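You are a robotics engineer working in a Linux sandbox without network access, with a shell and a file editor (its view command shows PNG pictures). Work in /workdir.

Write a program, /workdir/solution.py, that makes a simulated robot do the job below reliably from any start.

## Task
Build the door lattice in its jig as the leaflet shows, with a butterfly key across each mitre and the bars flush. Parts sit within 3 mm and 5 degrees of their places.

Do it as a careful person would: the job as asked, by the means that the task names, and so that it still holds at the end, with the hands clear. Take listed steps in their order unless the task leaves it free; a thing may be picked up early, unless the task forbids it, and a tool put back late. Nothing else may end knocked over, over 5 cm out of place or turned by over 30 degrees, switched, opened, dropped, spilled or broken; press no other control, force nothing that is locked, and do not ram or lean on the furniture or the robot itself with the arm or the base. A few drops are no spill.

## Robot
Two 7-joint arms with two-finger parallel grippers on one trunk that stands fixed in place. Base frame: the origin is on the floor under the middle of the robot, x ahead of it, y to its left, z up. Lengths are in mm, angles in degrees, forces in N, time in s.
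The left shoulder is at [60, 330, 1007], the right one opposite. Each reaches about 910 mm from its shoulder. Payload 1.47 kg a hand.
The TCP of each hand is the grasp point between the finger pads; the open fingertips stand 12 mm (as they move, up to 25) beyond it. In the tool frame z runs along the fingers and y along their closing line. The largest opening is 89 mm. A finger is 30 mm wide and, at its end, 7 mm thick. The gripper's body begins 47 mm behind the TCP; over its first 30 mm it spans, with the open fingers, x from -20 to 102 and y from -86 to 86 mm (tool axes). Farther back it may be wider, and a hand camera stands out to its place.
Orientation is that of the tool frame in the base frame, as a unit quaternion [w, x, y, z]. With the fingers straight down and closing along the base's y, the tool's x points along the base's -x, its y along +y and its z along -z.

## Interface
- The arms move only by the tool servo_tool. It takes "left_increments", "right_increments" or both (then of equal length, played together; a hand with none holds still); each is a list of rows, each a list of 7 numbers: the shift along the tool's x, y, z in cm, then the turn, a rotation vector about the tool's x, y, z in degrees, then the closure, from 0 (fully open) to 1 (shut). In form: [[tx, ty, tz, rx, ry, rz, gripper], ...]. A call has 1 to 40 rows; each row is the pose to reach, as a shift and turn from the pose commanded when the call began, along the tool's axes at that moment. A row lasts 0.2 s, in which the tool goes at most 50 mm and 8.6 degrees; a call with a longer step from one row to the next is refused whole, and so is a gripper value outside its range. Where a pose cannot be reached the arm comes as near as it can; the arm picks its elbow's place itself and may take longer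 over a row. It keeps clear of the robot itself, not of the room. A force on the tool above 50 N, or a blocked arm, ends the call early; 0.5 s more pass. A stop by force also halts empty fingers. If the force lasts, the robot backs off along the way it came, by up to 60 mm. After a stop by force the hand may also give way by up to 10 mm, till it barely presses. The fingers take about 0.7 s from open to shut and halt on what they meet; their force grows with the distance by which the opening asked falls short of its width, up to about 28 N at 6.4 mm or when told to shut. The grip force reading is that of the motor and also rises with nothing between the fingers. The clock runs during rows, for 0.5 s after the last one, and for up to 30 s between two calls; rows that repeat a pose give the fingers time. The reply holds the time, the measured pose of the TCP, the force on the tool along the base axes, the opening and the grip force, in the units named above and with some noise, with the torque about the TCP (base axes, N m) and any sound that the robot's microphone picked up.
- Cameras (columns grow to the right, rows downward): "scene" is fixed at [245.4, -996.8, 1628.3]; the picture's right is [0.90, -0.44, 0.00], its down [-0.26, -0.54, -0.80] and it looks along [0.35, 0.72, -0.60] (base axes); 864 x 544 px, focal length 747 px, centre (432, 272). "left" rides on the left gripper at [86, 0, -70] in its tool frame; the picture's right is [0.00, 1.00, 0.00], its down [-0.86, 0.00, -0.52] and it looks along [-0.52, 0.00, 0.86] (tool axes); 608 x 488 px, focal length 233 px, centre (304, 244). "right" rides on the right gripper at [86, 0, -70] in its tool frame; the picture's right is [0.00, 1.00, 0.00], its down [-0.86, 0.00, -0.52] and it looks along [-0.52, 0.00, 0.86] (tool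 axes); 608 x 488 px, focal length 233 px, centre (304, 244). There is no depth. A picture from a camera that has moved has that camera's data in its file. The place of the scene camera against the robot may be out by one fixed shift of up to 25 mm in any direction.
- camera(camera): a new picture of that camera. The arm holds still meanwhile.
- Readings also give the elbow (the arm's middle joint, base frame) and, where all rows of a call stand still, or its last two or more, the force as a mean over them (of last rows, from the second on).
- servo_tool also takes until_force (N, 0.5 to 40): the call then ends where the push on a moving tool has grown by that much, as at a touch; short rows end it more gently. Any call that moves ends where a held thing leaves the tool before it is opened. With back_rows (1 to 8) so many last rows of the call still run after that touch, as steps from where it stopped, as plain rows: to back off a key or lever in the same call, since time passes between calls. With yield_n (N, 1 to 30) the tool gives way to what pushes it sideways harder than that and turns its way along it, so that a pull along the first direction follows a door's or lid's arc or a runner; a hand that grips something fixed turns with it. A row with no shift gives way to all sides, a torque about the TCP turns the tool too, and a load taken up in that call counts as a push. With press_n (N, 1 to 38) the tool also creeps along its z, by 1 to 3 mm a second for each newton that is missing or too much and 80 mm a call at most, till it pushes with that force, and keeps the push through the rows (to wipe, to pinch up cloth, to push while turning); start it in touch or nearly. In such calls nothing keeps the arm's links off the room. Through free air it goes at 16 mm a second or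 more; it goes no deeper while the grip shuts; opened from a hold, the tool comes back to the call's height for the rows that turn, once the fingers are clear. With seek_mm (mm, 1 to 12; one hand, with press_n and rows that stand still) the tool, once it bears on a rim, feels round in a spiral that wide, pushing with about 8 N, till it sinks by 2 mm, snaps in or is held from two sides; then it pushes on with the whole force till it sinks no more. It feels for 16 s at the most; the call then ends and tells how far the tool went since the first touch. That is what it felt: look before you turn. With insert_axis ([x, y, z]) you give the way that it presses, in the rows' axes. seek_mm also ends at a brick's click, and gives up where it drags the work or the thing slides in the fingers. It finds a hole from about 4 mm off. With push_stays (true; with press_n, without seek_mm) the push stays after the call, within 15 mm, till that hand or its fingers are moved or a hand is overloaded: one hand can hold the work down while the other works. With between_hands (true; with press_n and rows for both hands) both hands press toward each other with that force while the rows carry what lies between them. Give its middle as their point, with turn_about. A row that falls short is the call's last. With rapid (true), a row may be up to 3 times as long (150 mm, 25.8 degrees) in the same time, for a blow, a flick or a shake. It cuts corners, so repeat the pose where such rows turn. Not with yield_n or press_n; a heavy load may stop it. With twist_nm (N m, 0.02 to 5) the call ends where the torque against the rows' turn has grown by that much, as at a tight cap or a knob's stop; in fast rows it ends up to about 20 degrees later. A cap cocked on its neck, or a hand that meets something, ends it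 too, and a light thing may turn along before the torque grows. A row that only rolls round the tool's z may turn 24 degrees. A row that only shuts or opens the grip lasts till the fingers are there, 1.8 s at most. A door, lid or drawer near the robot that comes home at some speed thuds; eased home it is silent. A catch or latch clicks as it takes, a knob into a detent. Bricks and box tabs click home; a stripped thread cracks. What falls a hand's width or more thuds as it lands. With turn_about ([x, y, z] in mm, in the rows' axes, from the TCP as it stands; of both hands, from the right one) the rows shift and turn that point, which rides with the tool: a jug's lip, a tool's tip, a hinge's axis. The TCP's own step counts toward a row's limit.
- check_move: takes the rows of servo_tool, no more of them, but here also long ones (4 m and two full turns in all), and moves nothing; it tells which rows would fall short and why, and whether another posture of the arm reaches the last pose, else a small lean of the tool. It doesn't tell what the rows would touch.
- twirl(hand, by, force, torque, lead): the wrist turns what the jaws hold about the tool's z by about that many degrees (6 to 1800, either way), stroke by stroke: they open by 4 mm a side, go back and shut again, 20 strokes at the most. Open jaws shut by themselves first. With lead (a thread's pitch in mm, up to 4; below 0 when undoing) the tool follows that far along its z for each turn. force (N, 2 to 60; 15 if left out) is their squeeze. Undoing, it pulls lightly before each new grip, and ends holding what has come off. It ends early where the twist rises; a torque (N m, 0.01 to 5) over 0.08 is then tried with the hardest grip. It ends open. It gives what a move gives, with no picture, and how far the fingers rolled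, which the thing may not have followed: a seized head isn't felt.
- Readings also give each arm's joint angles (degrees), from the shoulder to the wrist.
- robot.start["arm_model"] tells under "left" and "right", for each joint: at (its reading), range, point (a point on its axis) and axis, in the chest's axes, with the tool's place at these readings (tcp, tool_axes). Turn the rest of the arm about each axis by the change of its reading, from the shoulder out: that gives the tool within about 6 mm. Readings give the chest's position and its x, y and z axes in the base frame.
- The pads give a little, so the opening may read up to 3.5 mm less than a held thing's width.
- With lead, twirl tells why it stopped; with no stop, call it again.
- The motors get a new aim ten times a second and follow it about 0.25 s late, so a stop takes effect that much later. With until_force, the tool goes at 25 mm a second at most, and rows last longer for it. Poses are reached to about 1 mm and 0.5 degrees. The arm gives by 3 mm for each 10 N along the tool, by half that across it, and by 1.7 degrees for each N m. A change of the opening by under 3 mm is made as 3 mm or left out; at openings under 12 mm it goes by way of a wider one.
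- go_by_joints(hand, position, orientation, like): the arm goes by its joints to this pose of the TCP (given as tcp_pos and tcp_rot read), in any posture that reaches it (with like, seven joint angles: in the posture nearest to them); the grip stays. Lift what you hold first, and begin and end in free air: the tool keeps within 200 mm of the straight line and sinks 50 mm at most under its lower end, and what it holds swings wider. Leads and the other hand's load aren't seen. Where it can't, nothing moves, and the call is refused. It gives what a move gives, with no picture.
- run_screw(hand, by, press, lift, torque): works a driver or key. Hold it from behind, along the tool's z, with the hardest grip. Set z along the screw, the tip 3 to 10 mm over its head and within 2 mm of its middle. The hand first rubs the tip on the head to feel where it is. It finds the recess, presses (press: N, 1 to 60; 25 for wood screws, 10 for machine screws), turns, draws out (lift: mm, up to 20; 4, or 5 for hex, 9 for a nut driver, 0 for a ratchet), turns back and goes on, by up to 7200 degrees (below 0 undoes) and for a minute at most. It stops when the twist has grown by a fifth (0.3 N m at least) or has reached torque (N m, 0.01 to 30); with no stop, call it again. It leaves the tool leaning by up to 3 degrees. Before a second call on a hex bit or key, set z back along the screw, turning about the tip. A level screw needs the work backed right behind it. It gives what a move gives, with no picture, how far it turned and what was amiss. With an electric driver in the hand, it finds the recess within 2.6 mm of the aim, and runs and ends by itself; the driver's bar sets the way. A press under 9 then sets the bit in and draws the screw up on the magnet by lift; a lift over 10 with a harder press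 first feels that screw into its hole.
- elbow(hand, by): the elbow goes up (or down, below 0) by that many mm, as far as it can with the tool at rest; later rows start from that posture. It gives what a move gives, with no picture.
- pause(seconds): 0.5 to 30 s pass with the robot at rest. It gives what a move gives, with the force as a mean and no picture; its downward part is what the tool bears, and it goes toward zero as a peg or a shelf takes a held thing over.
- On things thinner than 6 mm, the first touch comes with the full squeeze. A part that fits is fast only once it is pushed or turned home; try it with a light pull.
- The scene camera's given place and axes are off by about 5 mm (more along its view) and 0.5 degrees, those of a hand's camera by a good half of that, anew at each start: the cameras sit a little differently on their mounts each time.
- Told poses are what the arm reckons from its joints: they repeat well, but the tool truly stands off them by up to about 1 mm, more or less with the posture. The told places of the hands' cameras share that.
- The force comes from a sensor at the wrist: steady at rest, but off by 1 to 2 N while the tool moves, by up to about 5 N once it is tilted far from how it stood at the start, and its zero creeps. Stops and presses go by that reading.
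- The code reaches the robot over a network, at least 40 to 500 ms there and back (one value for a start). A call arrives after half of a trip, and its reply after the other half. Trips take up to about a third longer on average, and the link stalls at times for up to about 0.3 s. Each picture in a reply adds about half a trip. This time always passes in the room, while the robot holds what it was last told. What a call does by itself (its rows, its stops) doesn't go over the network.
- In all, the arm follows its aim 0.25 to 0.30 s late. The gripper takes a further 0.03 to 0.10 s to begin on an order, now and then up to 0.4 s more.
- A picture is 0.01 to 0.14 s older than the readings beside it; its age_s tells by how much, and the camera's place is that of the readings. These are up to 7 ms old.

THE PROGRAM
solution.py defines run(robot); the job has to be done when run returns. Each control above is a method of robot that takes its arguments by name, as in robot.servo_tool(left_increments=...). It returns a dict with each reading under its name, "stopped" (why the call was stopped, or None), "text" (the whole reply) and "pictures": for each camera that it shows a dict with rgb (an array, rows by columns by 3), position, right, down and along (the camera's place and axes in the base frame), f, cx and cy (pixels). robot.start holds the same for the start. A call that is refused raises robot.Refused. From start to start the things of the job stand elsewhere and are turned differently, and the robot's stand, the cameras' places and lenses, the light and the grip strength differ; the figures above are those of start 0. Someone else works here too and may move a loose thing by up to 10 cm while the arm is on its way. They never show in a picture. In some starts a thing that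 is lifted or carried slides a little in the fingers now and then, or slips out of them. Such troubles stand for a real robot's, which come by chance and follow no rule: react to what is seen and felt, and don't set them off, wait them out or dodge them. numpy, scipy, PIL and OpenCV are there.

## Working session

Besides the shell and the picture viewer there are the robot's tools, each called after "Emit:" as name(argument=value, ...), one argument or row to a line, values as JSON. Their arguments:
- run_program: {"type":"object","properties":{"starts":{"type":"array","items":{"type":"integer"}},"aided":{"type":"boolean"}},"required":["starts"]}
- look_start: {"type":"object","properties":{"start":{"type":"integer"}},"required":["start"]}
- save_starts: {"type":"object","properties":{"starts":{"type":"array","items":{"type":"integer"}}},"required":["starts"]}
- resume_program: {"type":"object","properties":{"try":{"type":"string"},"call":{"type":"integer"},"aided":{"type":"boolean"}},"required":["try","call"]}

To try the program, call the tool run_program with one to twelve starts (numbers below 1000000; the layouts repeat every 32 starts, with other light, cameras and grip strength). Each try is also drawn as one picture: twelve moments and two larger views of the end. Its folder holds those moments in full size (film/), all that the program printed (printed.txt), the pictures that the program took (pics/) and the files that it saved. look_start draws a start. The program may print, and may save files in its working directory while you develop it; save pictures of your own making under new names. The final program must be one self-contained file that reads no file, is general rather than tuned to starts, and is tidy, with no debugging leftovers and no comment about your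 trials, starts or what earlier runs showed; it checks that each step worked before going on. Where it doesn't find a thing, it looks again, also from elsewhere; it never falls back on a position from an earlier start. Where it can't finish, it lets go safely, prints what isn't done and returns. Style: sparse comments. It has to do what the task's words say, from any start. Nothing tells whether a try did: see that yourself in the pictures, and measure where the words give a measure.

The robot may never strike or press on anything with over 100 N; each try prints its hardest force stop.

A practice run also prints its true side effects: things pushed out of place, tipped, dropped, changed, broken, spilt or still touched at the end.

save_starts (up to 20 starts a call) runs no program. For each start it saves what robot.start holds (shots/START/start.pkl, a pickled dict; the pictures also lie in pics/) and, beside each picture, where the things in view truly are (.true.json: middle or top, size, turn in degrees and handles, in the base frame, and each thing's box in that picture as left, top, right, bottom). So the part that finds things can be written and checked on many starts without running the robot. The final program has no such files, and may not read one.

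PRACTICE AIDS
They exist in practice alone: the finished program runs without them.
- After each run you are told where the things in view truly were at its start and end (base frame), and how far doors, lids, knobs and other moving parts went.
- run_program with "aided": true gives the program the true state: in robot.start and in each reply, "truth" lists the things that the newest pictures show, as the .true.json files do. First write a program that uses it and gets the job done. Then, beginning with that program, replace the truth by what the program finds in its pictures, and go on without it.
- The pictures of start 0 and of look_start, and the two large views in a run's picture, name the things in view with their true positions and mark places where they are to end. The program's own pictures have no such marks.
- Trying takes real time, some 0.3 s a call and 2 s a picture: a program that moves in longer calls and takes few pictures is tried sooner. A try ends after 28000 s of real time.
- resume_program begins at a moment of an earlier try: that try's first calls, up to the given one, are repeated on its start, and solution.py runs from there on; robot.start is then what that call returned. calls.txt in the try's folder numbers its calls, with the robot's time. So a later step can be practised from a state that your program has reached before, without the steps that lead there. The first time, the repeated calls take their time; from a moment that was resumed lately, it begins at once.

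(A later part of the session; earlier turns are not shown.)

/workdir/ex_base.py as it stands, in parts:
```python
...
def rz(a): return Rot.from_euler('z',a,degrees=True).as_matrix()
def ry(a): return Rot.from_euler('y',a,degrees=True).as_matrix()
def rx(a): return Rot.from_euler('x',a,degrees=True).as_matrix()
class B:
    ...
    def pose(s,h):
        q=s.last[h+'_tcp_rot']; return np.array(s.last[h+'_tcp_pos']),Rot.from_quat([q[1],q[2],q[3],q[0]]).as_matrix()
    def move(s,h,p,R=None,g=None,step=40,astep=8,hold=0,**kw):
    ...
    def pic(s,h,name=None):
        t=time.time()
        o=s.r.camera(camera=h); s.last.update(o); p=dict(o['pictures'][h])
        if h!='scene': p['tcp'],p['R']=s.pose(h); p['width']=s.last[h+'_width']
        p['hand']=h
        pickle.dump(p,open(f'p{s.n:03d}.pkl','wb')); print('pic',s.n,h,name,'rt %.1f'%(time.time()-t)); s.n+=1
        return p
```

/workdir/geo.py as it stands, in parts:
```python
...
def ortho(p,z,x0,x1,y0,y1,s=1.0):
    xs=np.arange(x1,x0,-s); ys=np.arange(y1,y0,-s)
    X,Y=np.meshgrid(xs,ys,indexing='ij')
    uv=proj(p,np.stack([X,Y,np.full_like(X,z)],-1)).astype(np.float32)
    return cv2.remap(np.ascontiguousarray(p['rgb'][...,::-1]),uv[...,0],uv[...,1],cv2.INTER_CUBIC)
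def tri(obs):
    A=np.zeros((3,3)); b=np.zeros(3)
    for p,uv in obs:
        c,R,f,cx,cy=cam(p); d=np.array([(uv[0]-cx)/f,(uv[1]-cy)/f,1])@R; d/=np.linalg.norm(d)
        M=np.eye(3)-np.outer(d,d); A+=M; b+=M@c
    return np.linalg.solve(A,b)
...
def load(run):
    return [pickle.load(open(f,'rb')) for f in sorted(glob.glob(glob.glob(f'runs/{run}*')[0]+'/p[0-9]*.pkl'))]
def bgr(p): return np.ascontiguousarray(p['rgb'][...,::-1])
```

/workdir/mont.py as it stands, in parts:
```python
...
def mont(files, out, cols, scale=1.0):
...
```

View /workdir/tmp/a.png

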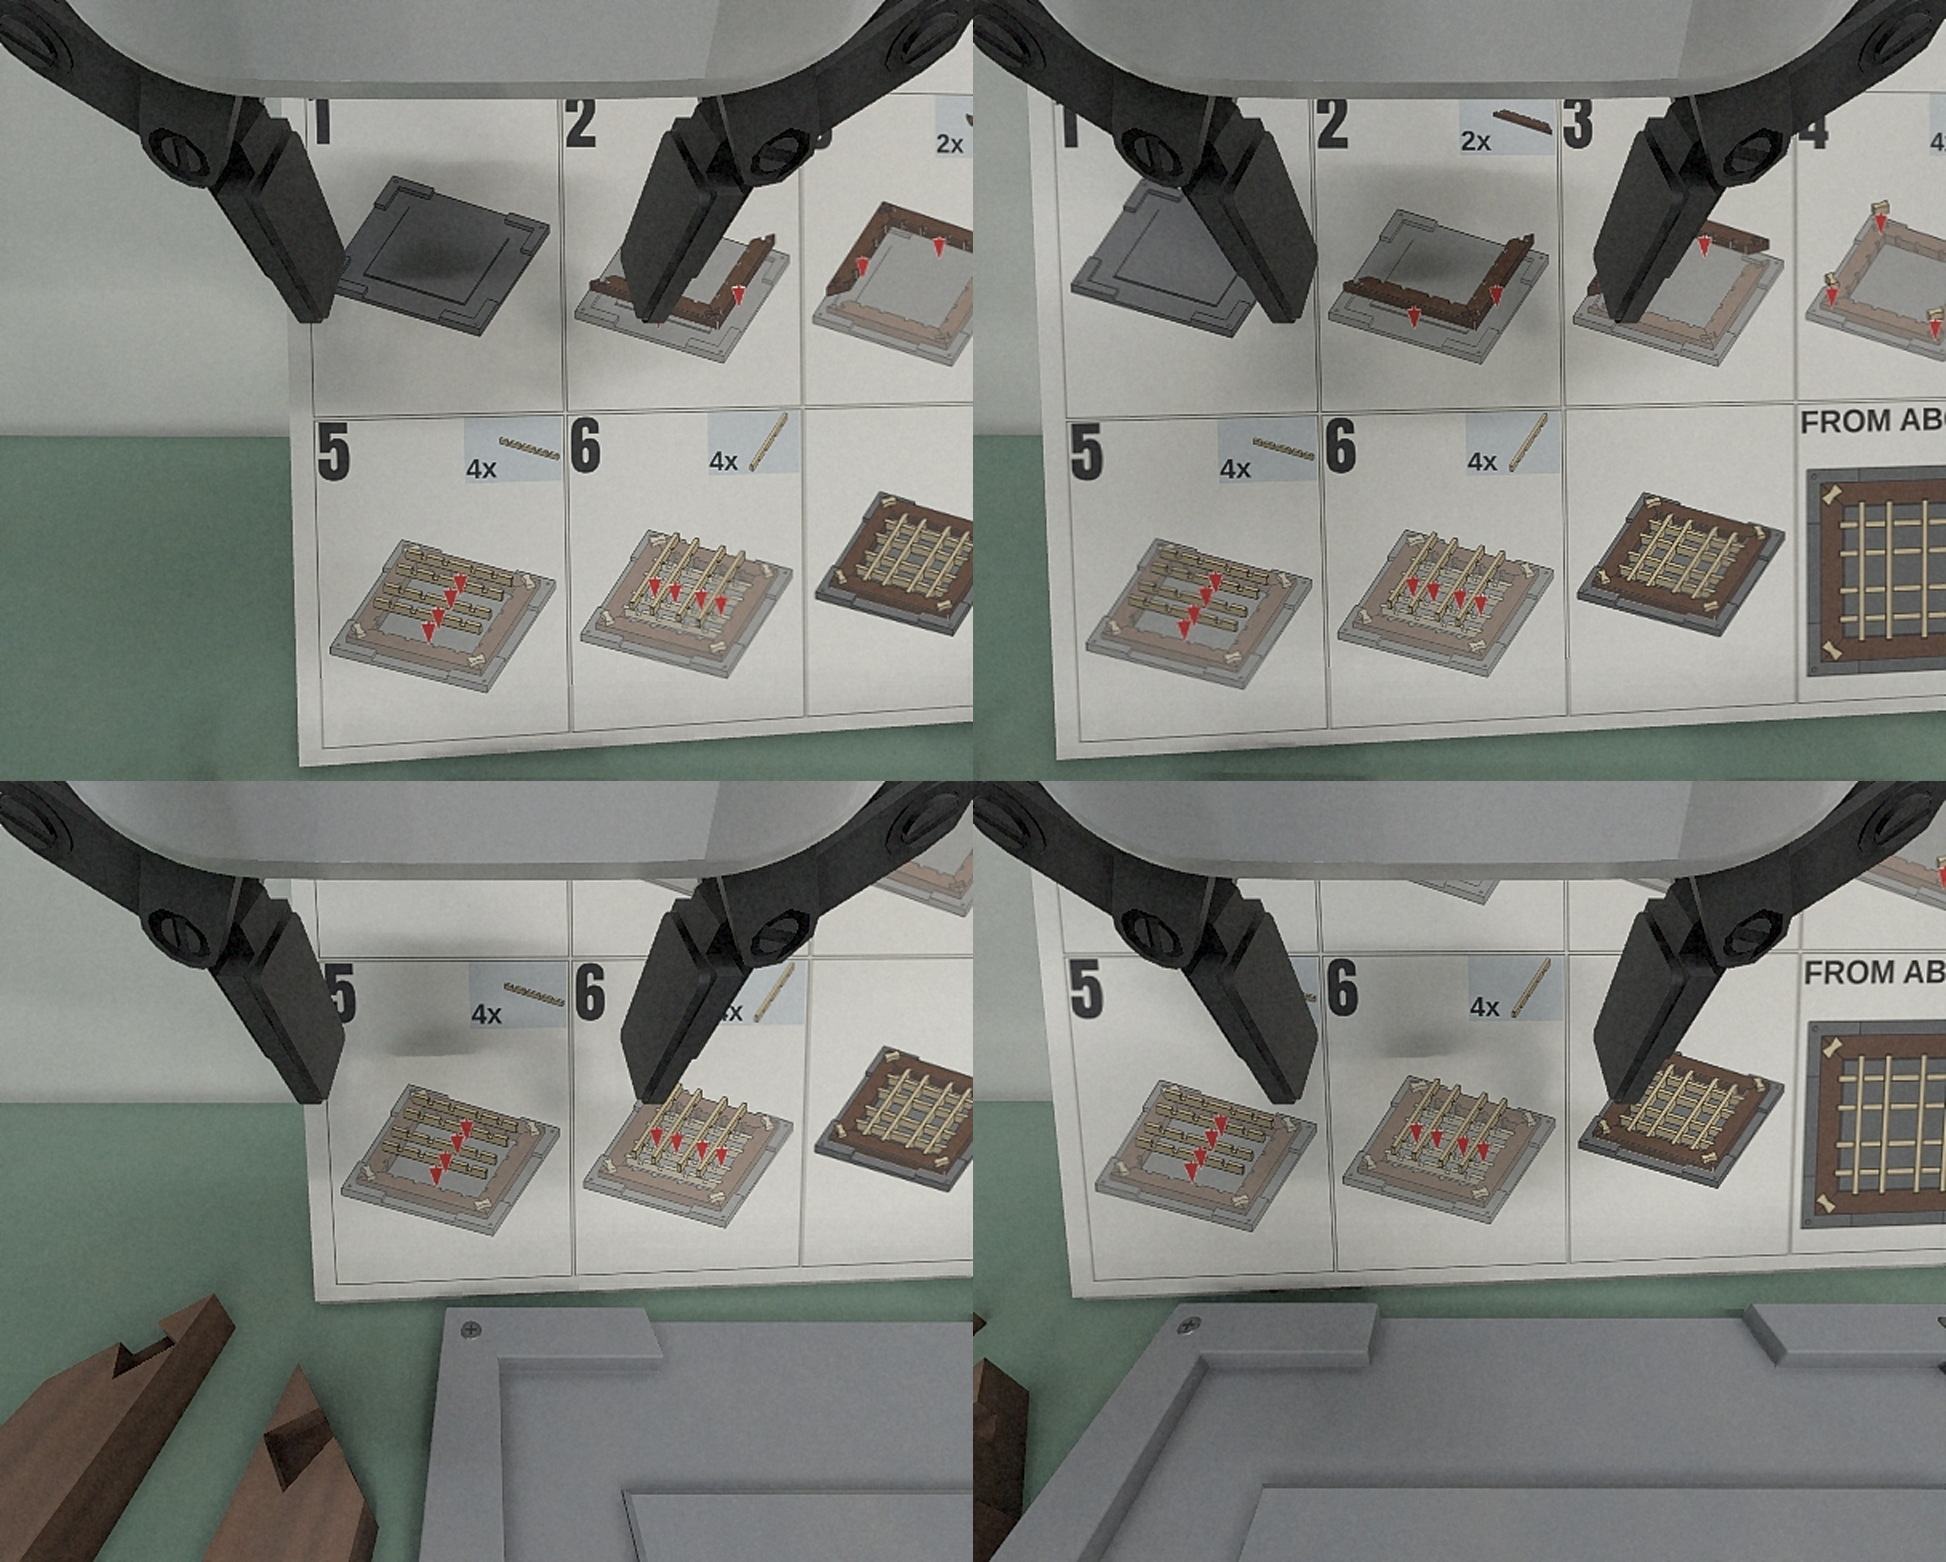

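View /workdir/tmp/b.png

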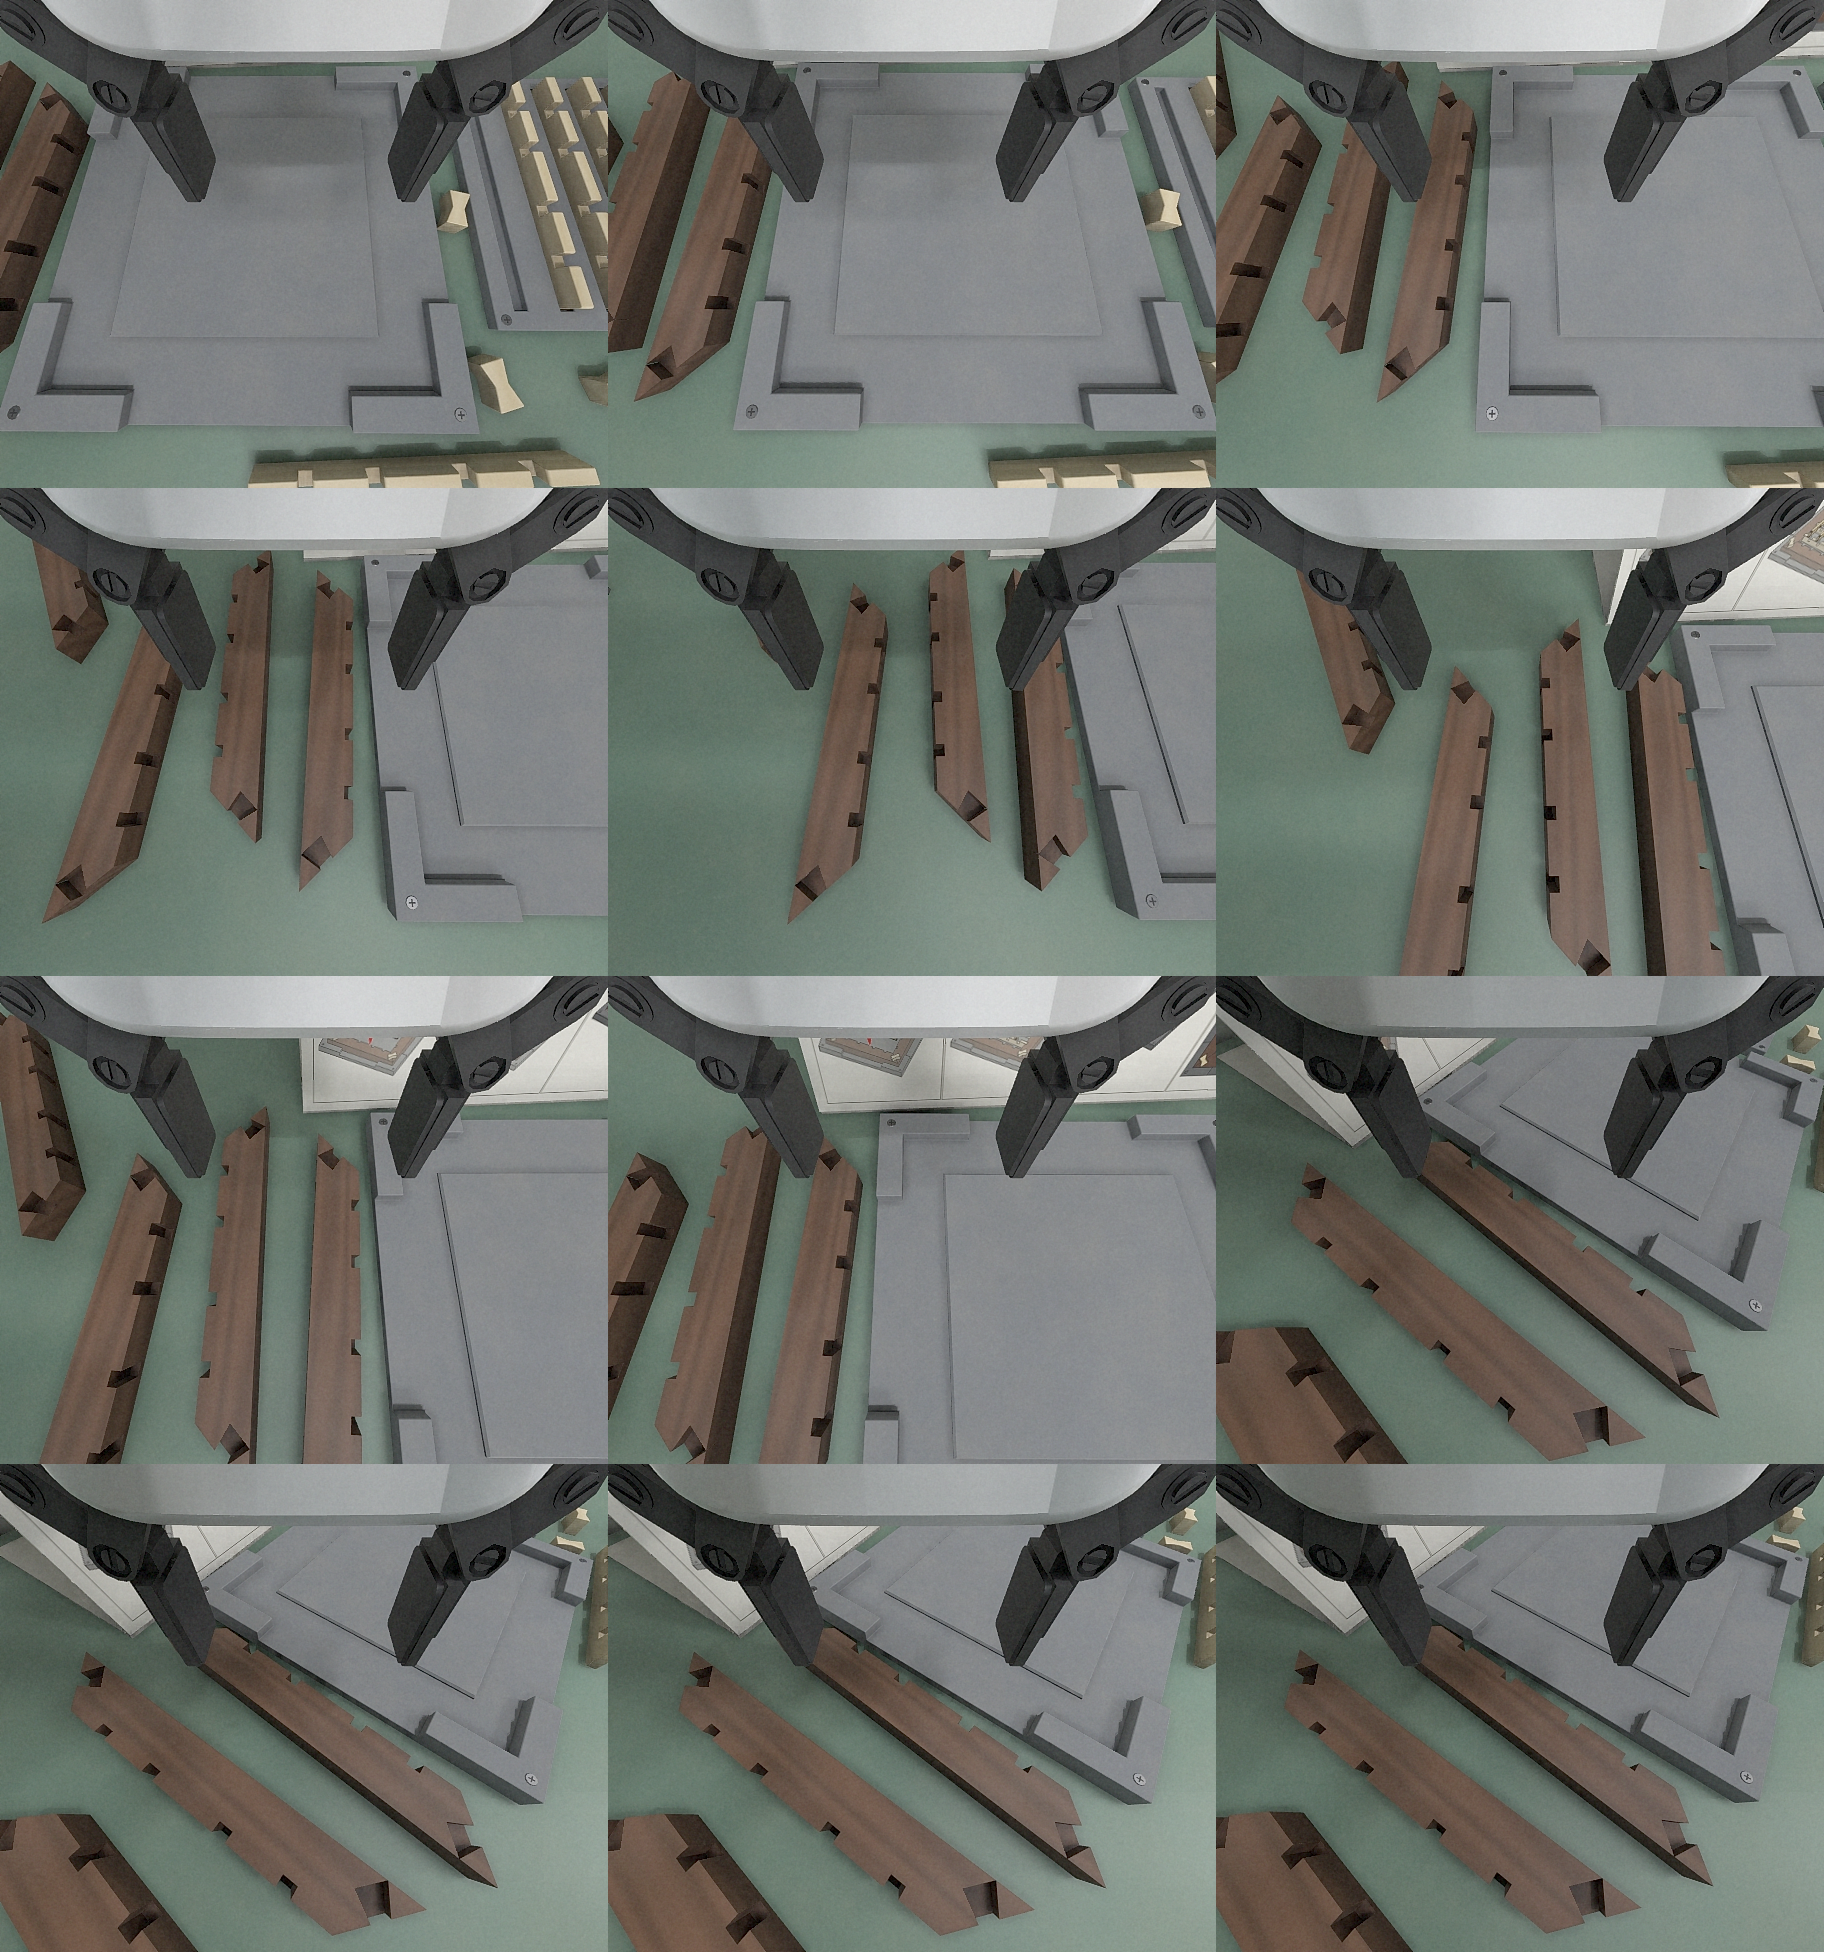

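```bash
cd /workdir; python3 -c "
from geo import *; from mont import *
P=load('006')
mont([bgr(P[k])[::-1,::-1] for k in (18,20,23,27)],'tmp/a.png',2,1.5)
"
```

```text
(no output)
```

View /workdir/tmp/a.png

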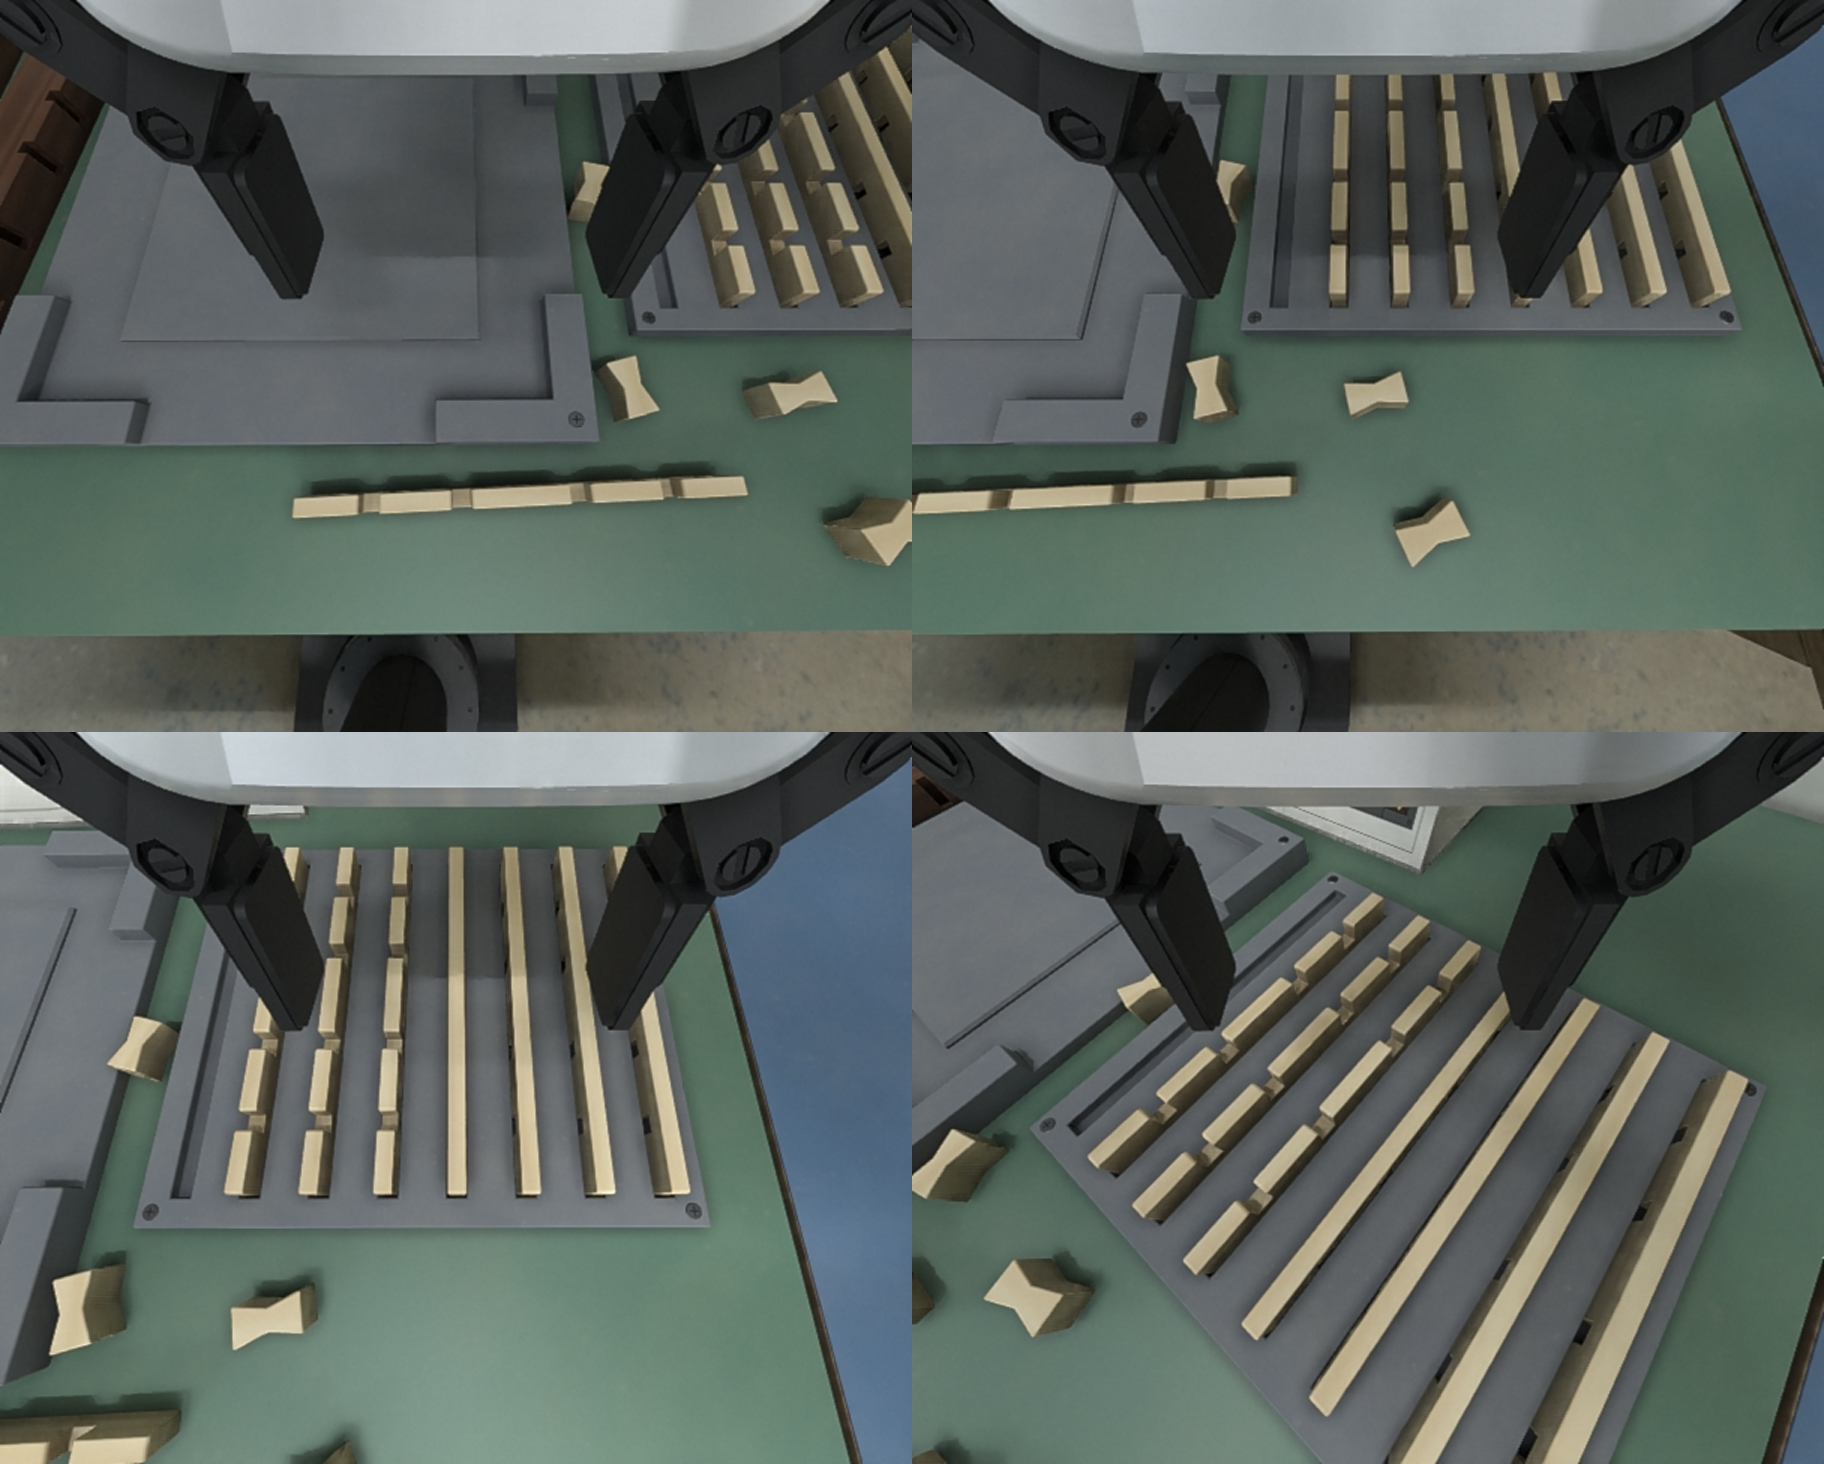

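```bash
cd /workdir; python3 -c "
from geo import *; from mont import *
np.set_printoptions(precision=1,suppress=True)
P=load('006')
def f(k,u,v): return (P[k],(607.5-(u%912)/1.5,487.5-(v%732)/1.5))
print('key',tri([f(18,836,401),f(20,1408,401),f(23,303,1331)]))
print('key',tri([f(18,782,413),f(20,1349,415),f(23,233,1349)]))
print('loose bar',tri([f(18,747,494),f(20,1291,495)]))
print('rack bar',tri([f(20,1730,292),f(23,689,1191)]))
print('rack bar',tri([f(20,1330,293),f(23,225,1192),f(18,733,294)]))
print('rack screw',tri([f(20,1255,317),f(23,150,1212),f(18,649,317),f(27,1048,1125)]))
print('rack screw',tri([f(20,1727,317),f(23,693,1211)]))
print('jig screw',tri([f(20,1139,419),f(18,576,419)]))
def f(k,u,v): return (P[k],(607-(u%608),487-(v%488)))
print('jig screw L',tri([f(6,460,414),f(7,1199,412)]))
print('jig screw L',tri([f(6,14,412),f(7,751,411),f(8,1492,413),f(9,412,902),f(10,1151,901),f(14,1756,1305)]))
print('rail tip',tri([f(7,635,401),f(8,1378,402),f(9,299,891)]))
"

```

```text
key [ 442.3 -279.   757.6]
key [ 436.1 -251.7  757.7]
loose bar [ 401.1 -226.9  757.5]
rack bar [ 496.3 -440.8  763.8]
rack bar [ 496.5 -240.4  760.9]
rack screw [ 487.7 -201.4  751. ]
rack screw [ 487.8 -448.3  752.5]
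jig screw [ 434.  -155.1  757.9]
jig screw L [ 434.7 -153.1  755.9]
jig screw L [435.8 117.1 756.8]
rail tip [442.7 184.5 761.7]
```

```bash
cd /workdir; cat >> geo.py <<'E'
def gridview(p,z,x0,x1,y0,y1,s,gam=0.7,step=10):
    im=ortho(p,z,x0,x1,y0,y1,s); im=(255*(im/255.)**gam).astype(np.uint8)
    for x in range(int(np.ceil(x0/step))*step,int(x1),step):
        r=int(round((x1-x)/s)); cv2.line(im,(0,r),(6,r),(255,255,255)); cv2.putText(im,str(x),(7,r+3),0,0.3,(255,255,0))
        for y in range(int(np.ceil(y0/step))*step,int(y1),step):
            c=int(round((y1-y)/s))
            if r<im.shape[0] and c<im.shape[1]: im[r,c]=(0,255,255)
    for y in range(int(np.ceil(y0/step))*step,int(y1),step):
        c=int(round((y1-y)/s)); cv2.putText(im,str(y),(c-10,10),0,0.3,(255,255,0))
    return im
E
python3 -c "
from geo import *; from mont import *
P=load('006')
a=gridview(P[9],760,415,715,40,200,0.25)
b=gridview(P[23],761,415,715,-360,-180,0.25,1)
cv2.imwrite('tmp/a.png',np.hstack([a,b]))
"
```

```text
(no output)
```

View /workdir/tmp/a.png

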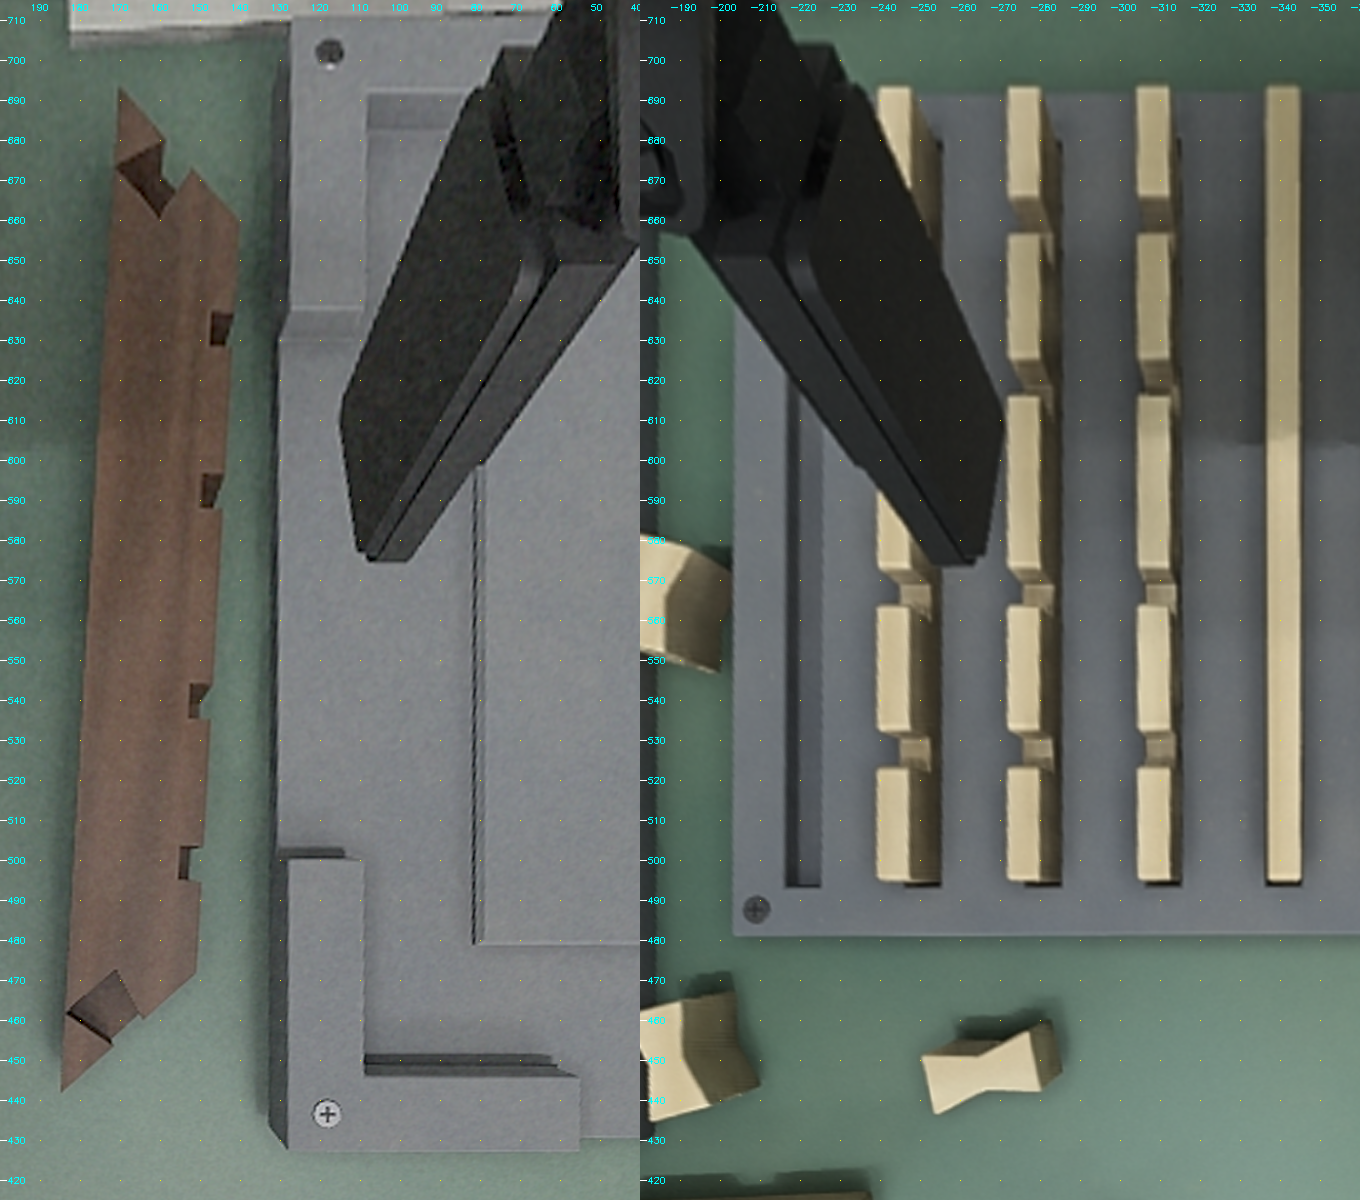

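```bash
cd /workdir; cat >> ex_base.py <<'E'
def rv(w): return cv2.Rodrigues(np.asarray(w,float))[0]
def lg(R): return Rot.from_matrix(R).as_rotvec()
class Kin:
    def __init__(s,m,chest):
        s.at=np.array(m['at']); s.lim=np.array(m['range']); s.pt=np.array(m['point'])+chest; s.ax=np.array(m['axis']); s.ax/=np.linalg.norm(s.ax,axis=1)[:,None]
        s.tcp=np.array(m['tcp'])+chest; s.R=Rot.from_matrix(np.array(m['tool_axes']).T).as_matrix()
    def fk(s,q):
        R=np.eye(3); t=np.zeros(3); P=[];A=[]
        for p,a,d in zip(s.pt,s.ax,np.radians(np.array(q)-s.at)):
            P.append(R@p+t); A.append(R@a); Q=rv(a*d); t=t+R@(p-Q@p); R=R@Q
        return R@s.tcp+t,R@s.R,np.array(P),np.array(A)
    def ik(s,p,R,q=None):
        if q is None:
            d=p-247*R[:,2]-s.pt[0]; az=np.degrees(np.arctan2(d[1],d[0]))
            q=np.array([az*s.ax[0,2],25,0,95,0,55,0.])
            w=lg(s.fk(q)[1].T@R); q[6]=np.degrees(w[2])*np.sign(s.ax[6]@s.R[:,2])
        q=np.array(q,float)
        for i in range(60):
            p1,R1,P,A=s.fk(q); e=np.r_[(p-p1)/300,lg(R@R1.T)]
            J=np.vstack([np.cross(A,p1-P).T/300,A.T]); W=np.diag([1,1,.15,1,1,1,1.])
            dq=W@J.T@np.linalg.solve(J@W@J.T+1e-4*np.eye(6),e); dq*=min(1,.4/max(1e-9,abs(dq).max()))
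            q=np.clip(q+np.degrees(dq),s.lim[:,0]+3,s.lim[:,1]-3); q[3]=max(q[3],26)
            if abs(e).max()<1e-4: break
        return q,abs(e).max()
def ori(yaw,lean,roll=0):
    return rz(yaw)@rx(roll)@ry(-lean)@np.diag([1.,-1,-1])
def goj(b,h,p,R):
    k=Kin(b.r.start['arm_model'][h],np.array([0,0,1007.])); p=np.array(p,float)
    q,e=k.ik(p,R); x=Rot.from_matrix(R).as_quat(); t=time.time()
    try:
        o=b.r.go_by_joints(hand=h,position=list(map(float,p)),orientation=[float(x[3]),*map(float,x[:3])],like=list(map(float,q))); b.last.update(o)
    except b.r.Refused as ex:
        print('refused',ex,q.round(0),e); return
    p1,R1=b.pose(h); qq=o[h+'_joint angles']
    print('goj',h,p,'err',np.round(p1-p,1),np.degrees(lg(R1@R.T)).round(2),'want',q.round(0),'got',qq,'fkerr',(k.fk(qq)[0]-p1).round(1),o['stopped'],o['clock'],'rt %.1f'%(time.time()-t))
E
cat ex_base.py > solution.py; cat >> solution.py <<'E'
def look(b,h,tgt,yaw,lean,dist=170,j=False):
    R=ori(yaw,lean); al=R@np.array([-.516,0,.856]); al=R@np.array([-.40,0,.916])
    p=np.array(tgt,float)-al*dist-R@np.array([86,0,-70])
    if j: goj(b,h,p,R)
    else: b.move(h,p,R,hold=2)
    b.pic(h)
def run(robot):
    b=B(robot)
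    goj(b,'right',[450,-520,1000],ori(-20,10))
    goj(b,'left',[500,250,1000],ori(0,20))
    for i,(t,yaw,lean) in enumerate([((570,-20),0,25),((570,100),-60,25),((570,170),-120,25),((570,170),50,25),((500,170),0,10),((640,170),0,35),((480,170),-90,30),((560,250),-90,20),((470,-150),-40,30),((560,-150),-20,40),((440,-230),-70,35),((440,-100),10,25)]):
        look(b,'left',(*t,760),yaw,lean,180 if i else 260,j=i%2==0)
    goj(b,'left',[480,400,950],ori(0,0))
    b.move('left',[480,400,800],ori(0,0),g=1,hold=4)
    for k in range(3):
        o=robot.pause(seconds=0.5); b.last.update(o); print(o['left_tcp_pos'],o['left_tcp_rot'])
    for d in (.01,.01,.01,.02,.02,-.02,-.02,.05,-.05):
        o=robot.servo_tool(left_increments=[[d,d,0,0,0,0,1]]); b.last.update(o); print(d,o['left_tcp_pos'],o['left_tcp_rot'])
    for lean,roll,g in ((0,0,1),(10,0,1),(20,0,1),(30,0,1),(45,0,1),(55,0,1),(-10,0,1),(0,15,1),(0,30,1),(0,0,.8),(0,0,.6),(0,0,.4),(0,0,.2),(0,0,0)):
        b.move('left',[480,400,785],ori(0,lean,roll),g=g,hold=4)
        o=b.move('left',[480,400,740],None,until_force=3,step=1.2)
        print('TOUCH',lean,roll,g,o['left_tcp_pos'],o['left_width'],o['left_ft_force'])
        b.move('left',[480,400,785],None)
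    goj(b,'left',[450,520,1000],ori(20,10))
    for i,(t,yaw,lean) in enumerate([((570,-20),20,25),((570,-150),60,25),((570,-300),120,25),((570,-330),-50,25),((500,-300),0,10),((640,-330),0,35),((450,-250),90,30),((560,-400),-90,20),((450,-200),40,30),((440,-260),-40,30),((420,-130),70,35),((440,-100),-10,25)]):
        look(b,'right',(*t,760),yaw,lean,170 if i else 260,j=i%2==0)
    goj(b,'right',[480,-130,1000],ori(90,30))
    b.move('left',[480,200,950],ori(-90,30),g=.8)
    b.move('left',[480,-60,950],ori(-90,60)); b.pic('right')
    b.move('left',[480,-60,950],ori(-90,60)@rz(90)); b.pic('right')
E
```

```text
(no output)
```

Emit:
run_program(
  starts=[15],
)

```text
start 15: the program ran to its end; ended at 223 s after 113 calls; force stops 0; side effects: none; picture: runs/007_start15/film.png
truly, at the start (base frame, mm): 
truly, at the end (base frame, mm): 
339] err [0.2 0.1 0.7] [-0.01  0.02  0.11] want [  4.  -5.  -0. 149.  -2.  26.   6.] got [7.4, -4.9, -3.1, 148.9, -2.3, 26.1, 6.2] fkerr [-0.2 -0.3 -0.1] None 180.8 rt 1.3
pic 16 right None rt 0.5
move right [ 576.1 -330.   819.9] err [-0.1 -0.6 -0.3] [-0.22 -0.02 -0.07] None F [0.2, 0.2, -0.2] w 88.8 q [0.8, 15.0, -0.8, 145.8, 0.2, -15.9, 0.0] clk 182.8 rt 1.0 []
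pic 17 right None rt 0.4
goj right [ 450.         -308.44845727  825.23569761] err [-0.3 -0.4  0.4] [ 0.08 -0.08 -0.02] want [ -13.    4.    3.  140.   40.   49. -130.] got [-15.8, 4.1, 5.6, 140.0, 40.1, 49.3, -130.4] fkerr [ 0.1 -0.2 -0. ] None 186.3 rt 1.8
pic 18 right None rt 0.5
move right [ 560.  -353.8  834.4] err [0.1 0.7 0. ] [ 0.04  0.08 -0.01] None F [0.1, 0.2, 0.1] w 88.8 q [21.9, 18.4, -18.4, 119.1, -19.7, 46.7, 108.3] clk 192.1 rt 2.8 []
pic 19 right None rt 0.5
goj right [ 405.2258841  -237.56994414  825.23569761] err [-0.1  0.3  0.2] [ 0.09  0.1  -0.28] want [  22.  -12.   -2.  163.   83.    9. -100.] got [24.3, -12.6, -4.0, 162.8, 82.0, 9.1, -99.2] fkerr [0.1 0.5 0.3] None 197.1 rt 2.6
pic 20 right None rt 0.5
move right [ 395.2 -222.4  825.2] err [0.4 0.1 0.4] [-0.25  0.01  0.23] None F [0.1, 0.3, 0.1] w 88.8 q [-85.6, -25.2, 122.5, 131.9, 162.5, -29.9, -84.7] clk 200.4 rt 1.5 []
pic 21 right None rt 0.5
goj right [ 398.14090815 -190.05736126  819.89333738] err [-0.   0.3 -0.3] [ 0.07  0.26 -0.07] want [  11.   -8.    3.  158.   75.   30. -123.] got [10.7, -7.8, 3.4, 158.0, 75.0, 30.1, -123.1] fkerr [-0.5  0.6 -0.1] None 203.7 rt 1.7
pic 22 right None rt 0.7
move right [388.3 -90.9 830.1] err [ 0.2 -0.   0.1] [-0.17 -0.49 -0.01] None F [0.0, 0.4, 0.1] w 88.8 q [-38.7, -50.5, 92.3, 149.6, 61.4, 30.7, 14.7] clk 208.1 rt 2.3 []
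pic 23 right None rt 0.5
goj right [ 480. -130. 1000.] err [-0.1  0.4  0. ] [-0.08  0.12 -0.14] want [ 11.  -8.   2. 125.  35.  60. -94.] got [9.2, -7.6, 3.9, 124.8, 34.6, 60.3, -93.7] fkerr [-0.  -0.1  0.3] None 211.1 rt 1.7
move left [480 200 950] err [-0.6  0.2  0.1] [ 0.18  0.14 -0.12] None F [-0.1, -0.3, 0.1] w 17.6 q [10.4, -6.1, -6.1, 130.5, 34.8, 58.5, -105.1] clk 214.6 rt 1.7 []
move left [480 -60 950] err [1.9 0.2 0. ] [-0.16  0.01  0.18] None F [-0.6, -0.5, 0.7] w 17.6 q [22.4, 10.5, 6.8, 122.6, 83.4, 48.7, -122.9] clk 217.4 rt 1.5 []
pic 24 right None rt 0.6
move left [480 -60 950] err [-0.4 -0.2  0. ] [-0.    0.1  -0.06] None F [-0.6, -0.3, 0.1] w 17.6 q [-46.0, 64.0, 83.8, 129.0, -26.8, 14.2, -140.8] clk 222.6 rt 2.6 []
pic 25 right None rt 0.6
```

```bash
cd /workdir; grep -E "^(TOUCH|\[|-?0\.|refus)" runs/007*/printed.txt; python3 -c "
from geo import *; from mont import *
P=load('007')
def g(i): return (255*(i/255.)**0.6).astype(np.uint8)
mont([g(bgr(P[k]))[100:400,150:450] for k in (24,25)],'tmp/a.png',2,2)
"
```

```text
[480.2, 399.2, 799.9] [-0.001, 1.0, -0.001, 0.0]
[480.2, 399.2, 799.9] [-0.001, 1.0, -0.001, 0.0]
[480.2, 399.2, 799.9] [-0.001, 1.0, -0.001, 0.0]
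0.01 [480.2, 399.2, 799.9] [-0.001, 1.0, -0.001, 0.0]
0.01 [480.2, 399.2, 799.9] [-0.001, 1.0, -0.001, 0.0]
0.01 [480.2, 399.2, 799.9] [-0.001, 1.0, -0.001, 0.0]
0.02 [480.9, 398.5, 800.2] [-0.001, 1.0, -0.001, 0.0]
0.02 [480.8, 398.5, 800.2] [-0.001, 1.0, -0.001, 0.0]
-0.02 [480.8, 398.5, 800.2] [-0.001, 1.0, -0.001, 0.0]
-0.02 [480.8, 398.5, 800.2] [-0.001, 1.0, -0.001, 0.0]
0.05 [480.8, 398.5, 800.2] [-0.001, 1.0, -0.001, 0.0]
-0.05 [480.8, 398.5, 800.2] [-0.001, 1.0, -0.001, 0.0]
TOUCH 0 0 1 [480.5, 400.5, 764.7] 0.0 [-0.2, 0.0, 0.0]
TOUCH 10 0 1 [480.9, 399.7, 766.8] 0.0 [0.1, -0.2, 0.4]
TOUCH 20 0 1 [480.9, 400.6, 768.2] 0.0 [-0.1, 0.3, -0.2]
TOUCH 30 0 1 [480.4, 400.0, 768.8] 0.0 [-0.3, 0.6, -0.2]
TOUCH 45 0 1 [480.8, 400.7, 768.1] 0.0 [-0.2, 0.6, 0.2]
TOUCH 55 0 1 [480.3, 399.3, 766.5] 0.0 [-0.6, 1.3, 0.2]
TOUCH -10 0 1 [480.5, 400.0, 766.8] 0.0 [0.2, 0.1, 0.3]
TOUCH 0 15 1 [480.2, 400.1, 764.9] 0.0 [-0.2, 0.1, 0.0]
TOUCH 0 30 1 [479.8, 399.8, 763.6] 0.0 [-0.2, 0.2, 0.6]
TOUCH 0 0 0.8 [480.4, 399.3, 765.8] 18.0 [-0.1, 0.1, 0.1]
TOUCH 0 0 0.6 [480.2, 399.0, 764.8] 36.0 [0.0, 0.1, 0.3]
TOUCH 0 0 0.4 [480.3, 399.9, 762.7] 52.8 [0.3, 0.1, 0.5]
TOUCH 0 0 0.2 [480.5, 399.8, 758.7] 70.8 [-0.3, -0.2, 0.7]
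TOUCH 0 0 0 [480.5, 400.0, 752.6] 88.8 [0.0, -0.3, 0.5]
```

View /workdir/tmp/a.png

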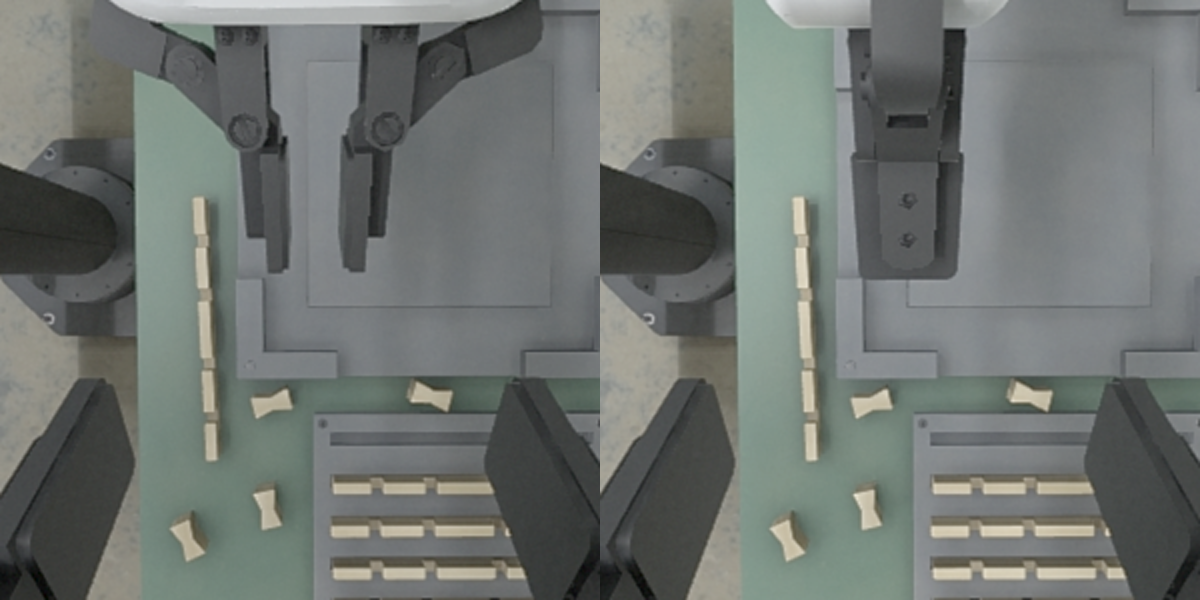

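```bash
cd /workdir; cat ex_base.py > solution.py; cat >> solution.py <<'E'
def run(robot):
    b=B(robot)
    rng=np.random.default_rng(0)
    goj(b,'right',[450,-520,1000],ori(-20,10))
    for P,R in (([560,100,900],ori(-45,30)),([735,-150,1000],ori(-45,30))):
        goj(b,'left',P,R)
        c,Rc=b.pose('left'); Rc=R.copy()
        def mv(ds,tag,w=(0,0,0),**kw):
            nonlocal c,Rc
            rows=[list(map(float,[*(Rc.T@np.array(d)/10),*(Rc.T@np.array(w)*(i+1)/len(ds)),0])) for i,d in enumerate(ds)]
            o=robot.servo_tool(left_increments=rows,**kw); b.last.update(o); c=c+ds[-1]; Rc=rv(np.radians(w))@Rc
            p,R1=b.pose('left'); print(tag,np.round(ds[-1],1),(p-c).round(2),np.degrees(lg(R1@Rc.T)).round(2),o['left_joint angles'][2],o['clock'])
        for k in range(6): mv([np.array([*rng.normal(0,.4,2),3*(-1)**k])],'3mm')
        for k in range(6): mv([np.array([*rng.normal(0,.4,2),1.4*(-1)**k])],'1.4mm')
        for k in range(4):
            d=np.array([*rng.normal(0,.4,2),0]); mv([d+[0,0,3],d],'bob')
        for k in range(8): mv([np.array([.2,0,0])],'creep')
        for k in range(6): mv([np.array([0,0,0])],'turn',(0,0,.15))
        for k in range(4): mv([np.array([0,0,(-1)**k*3*i]) for i in range(1,8)],'21mm')
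        for k in range(4): mv([np.array([0,0,(-1)**k*3*i]) for i in range(1,8)],'21mm uf',until_force=5)
        for k in range(4): mv([np.array([0,0,-(-1)**k*20*i]) for i in range(1,3)],'40mm')
E
```

```text
(no output)
```

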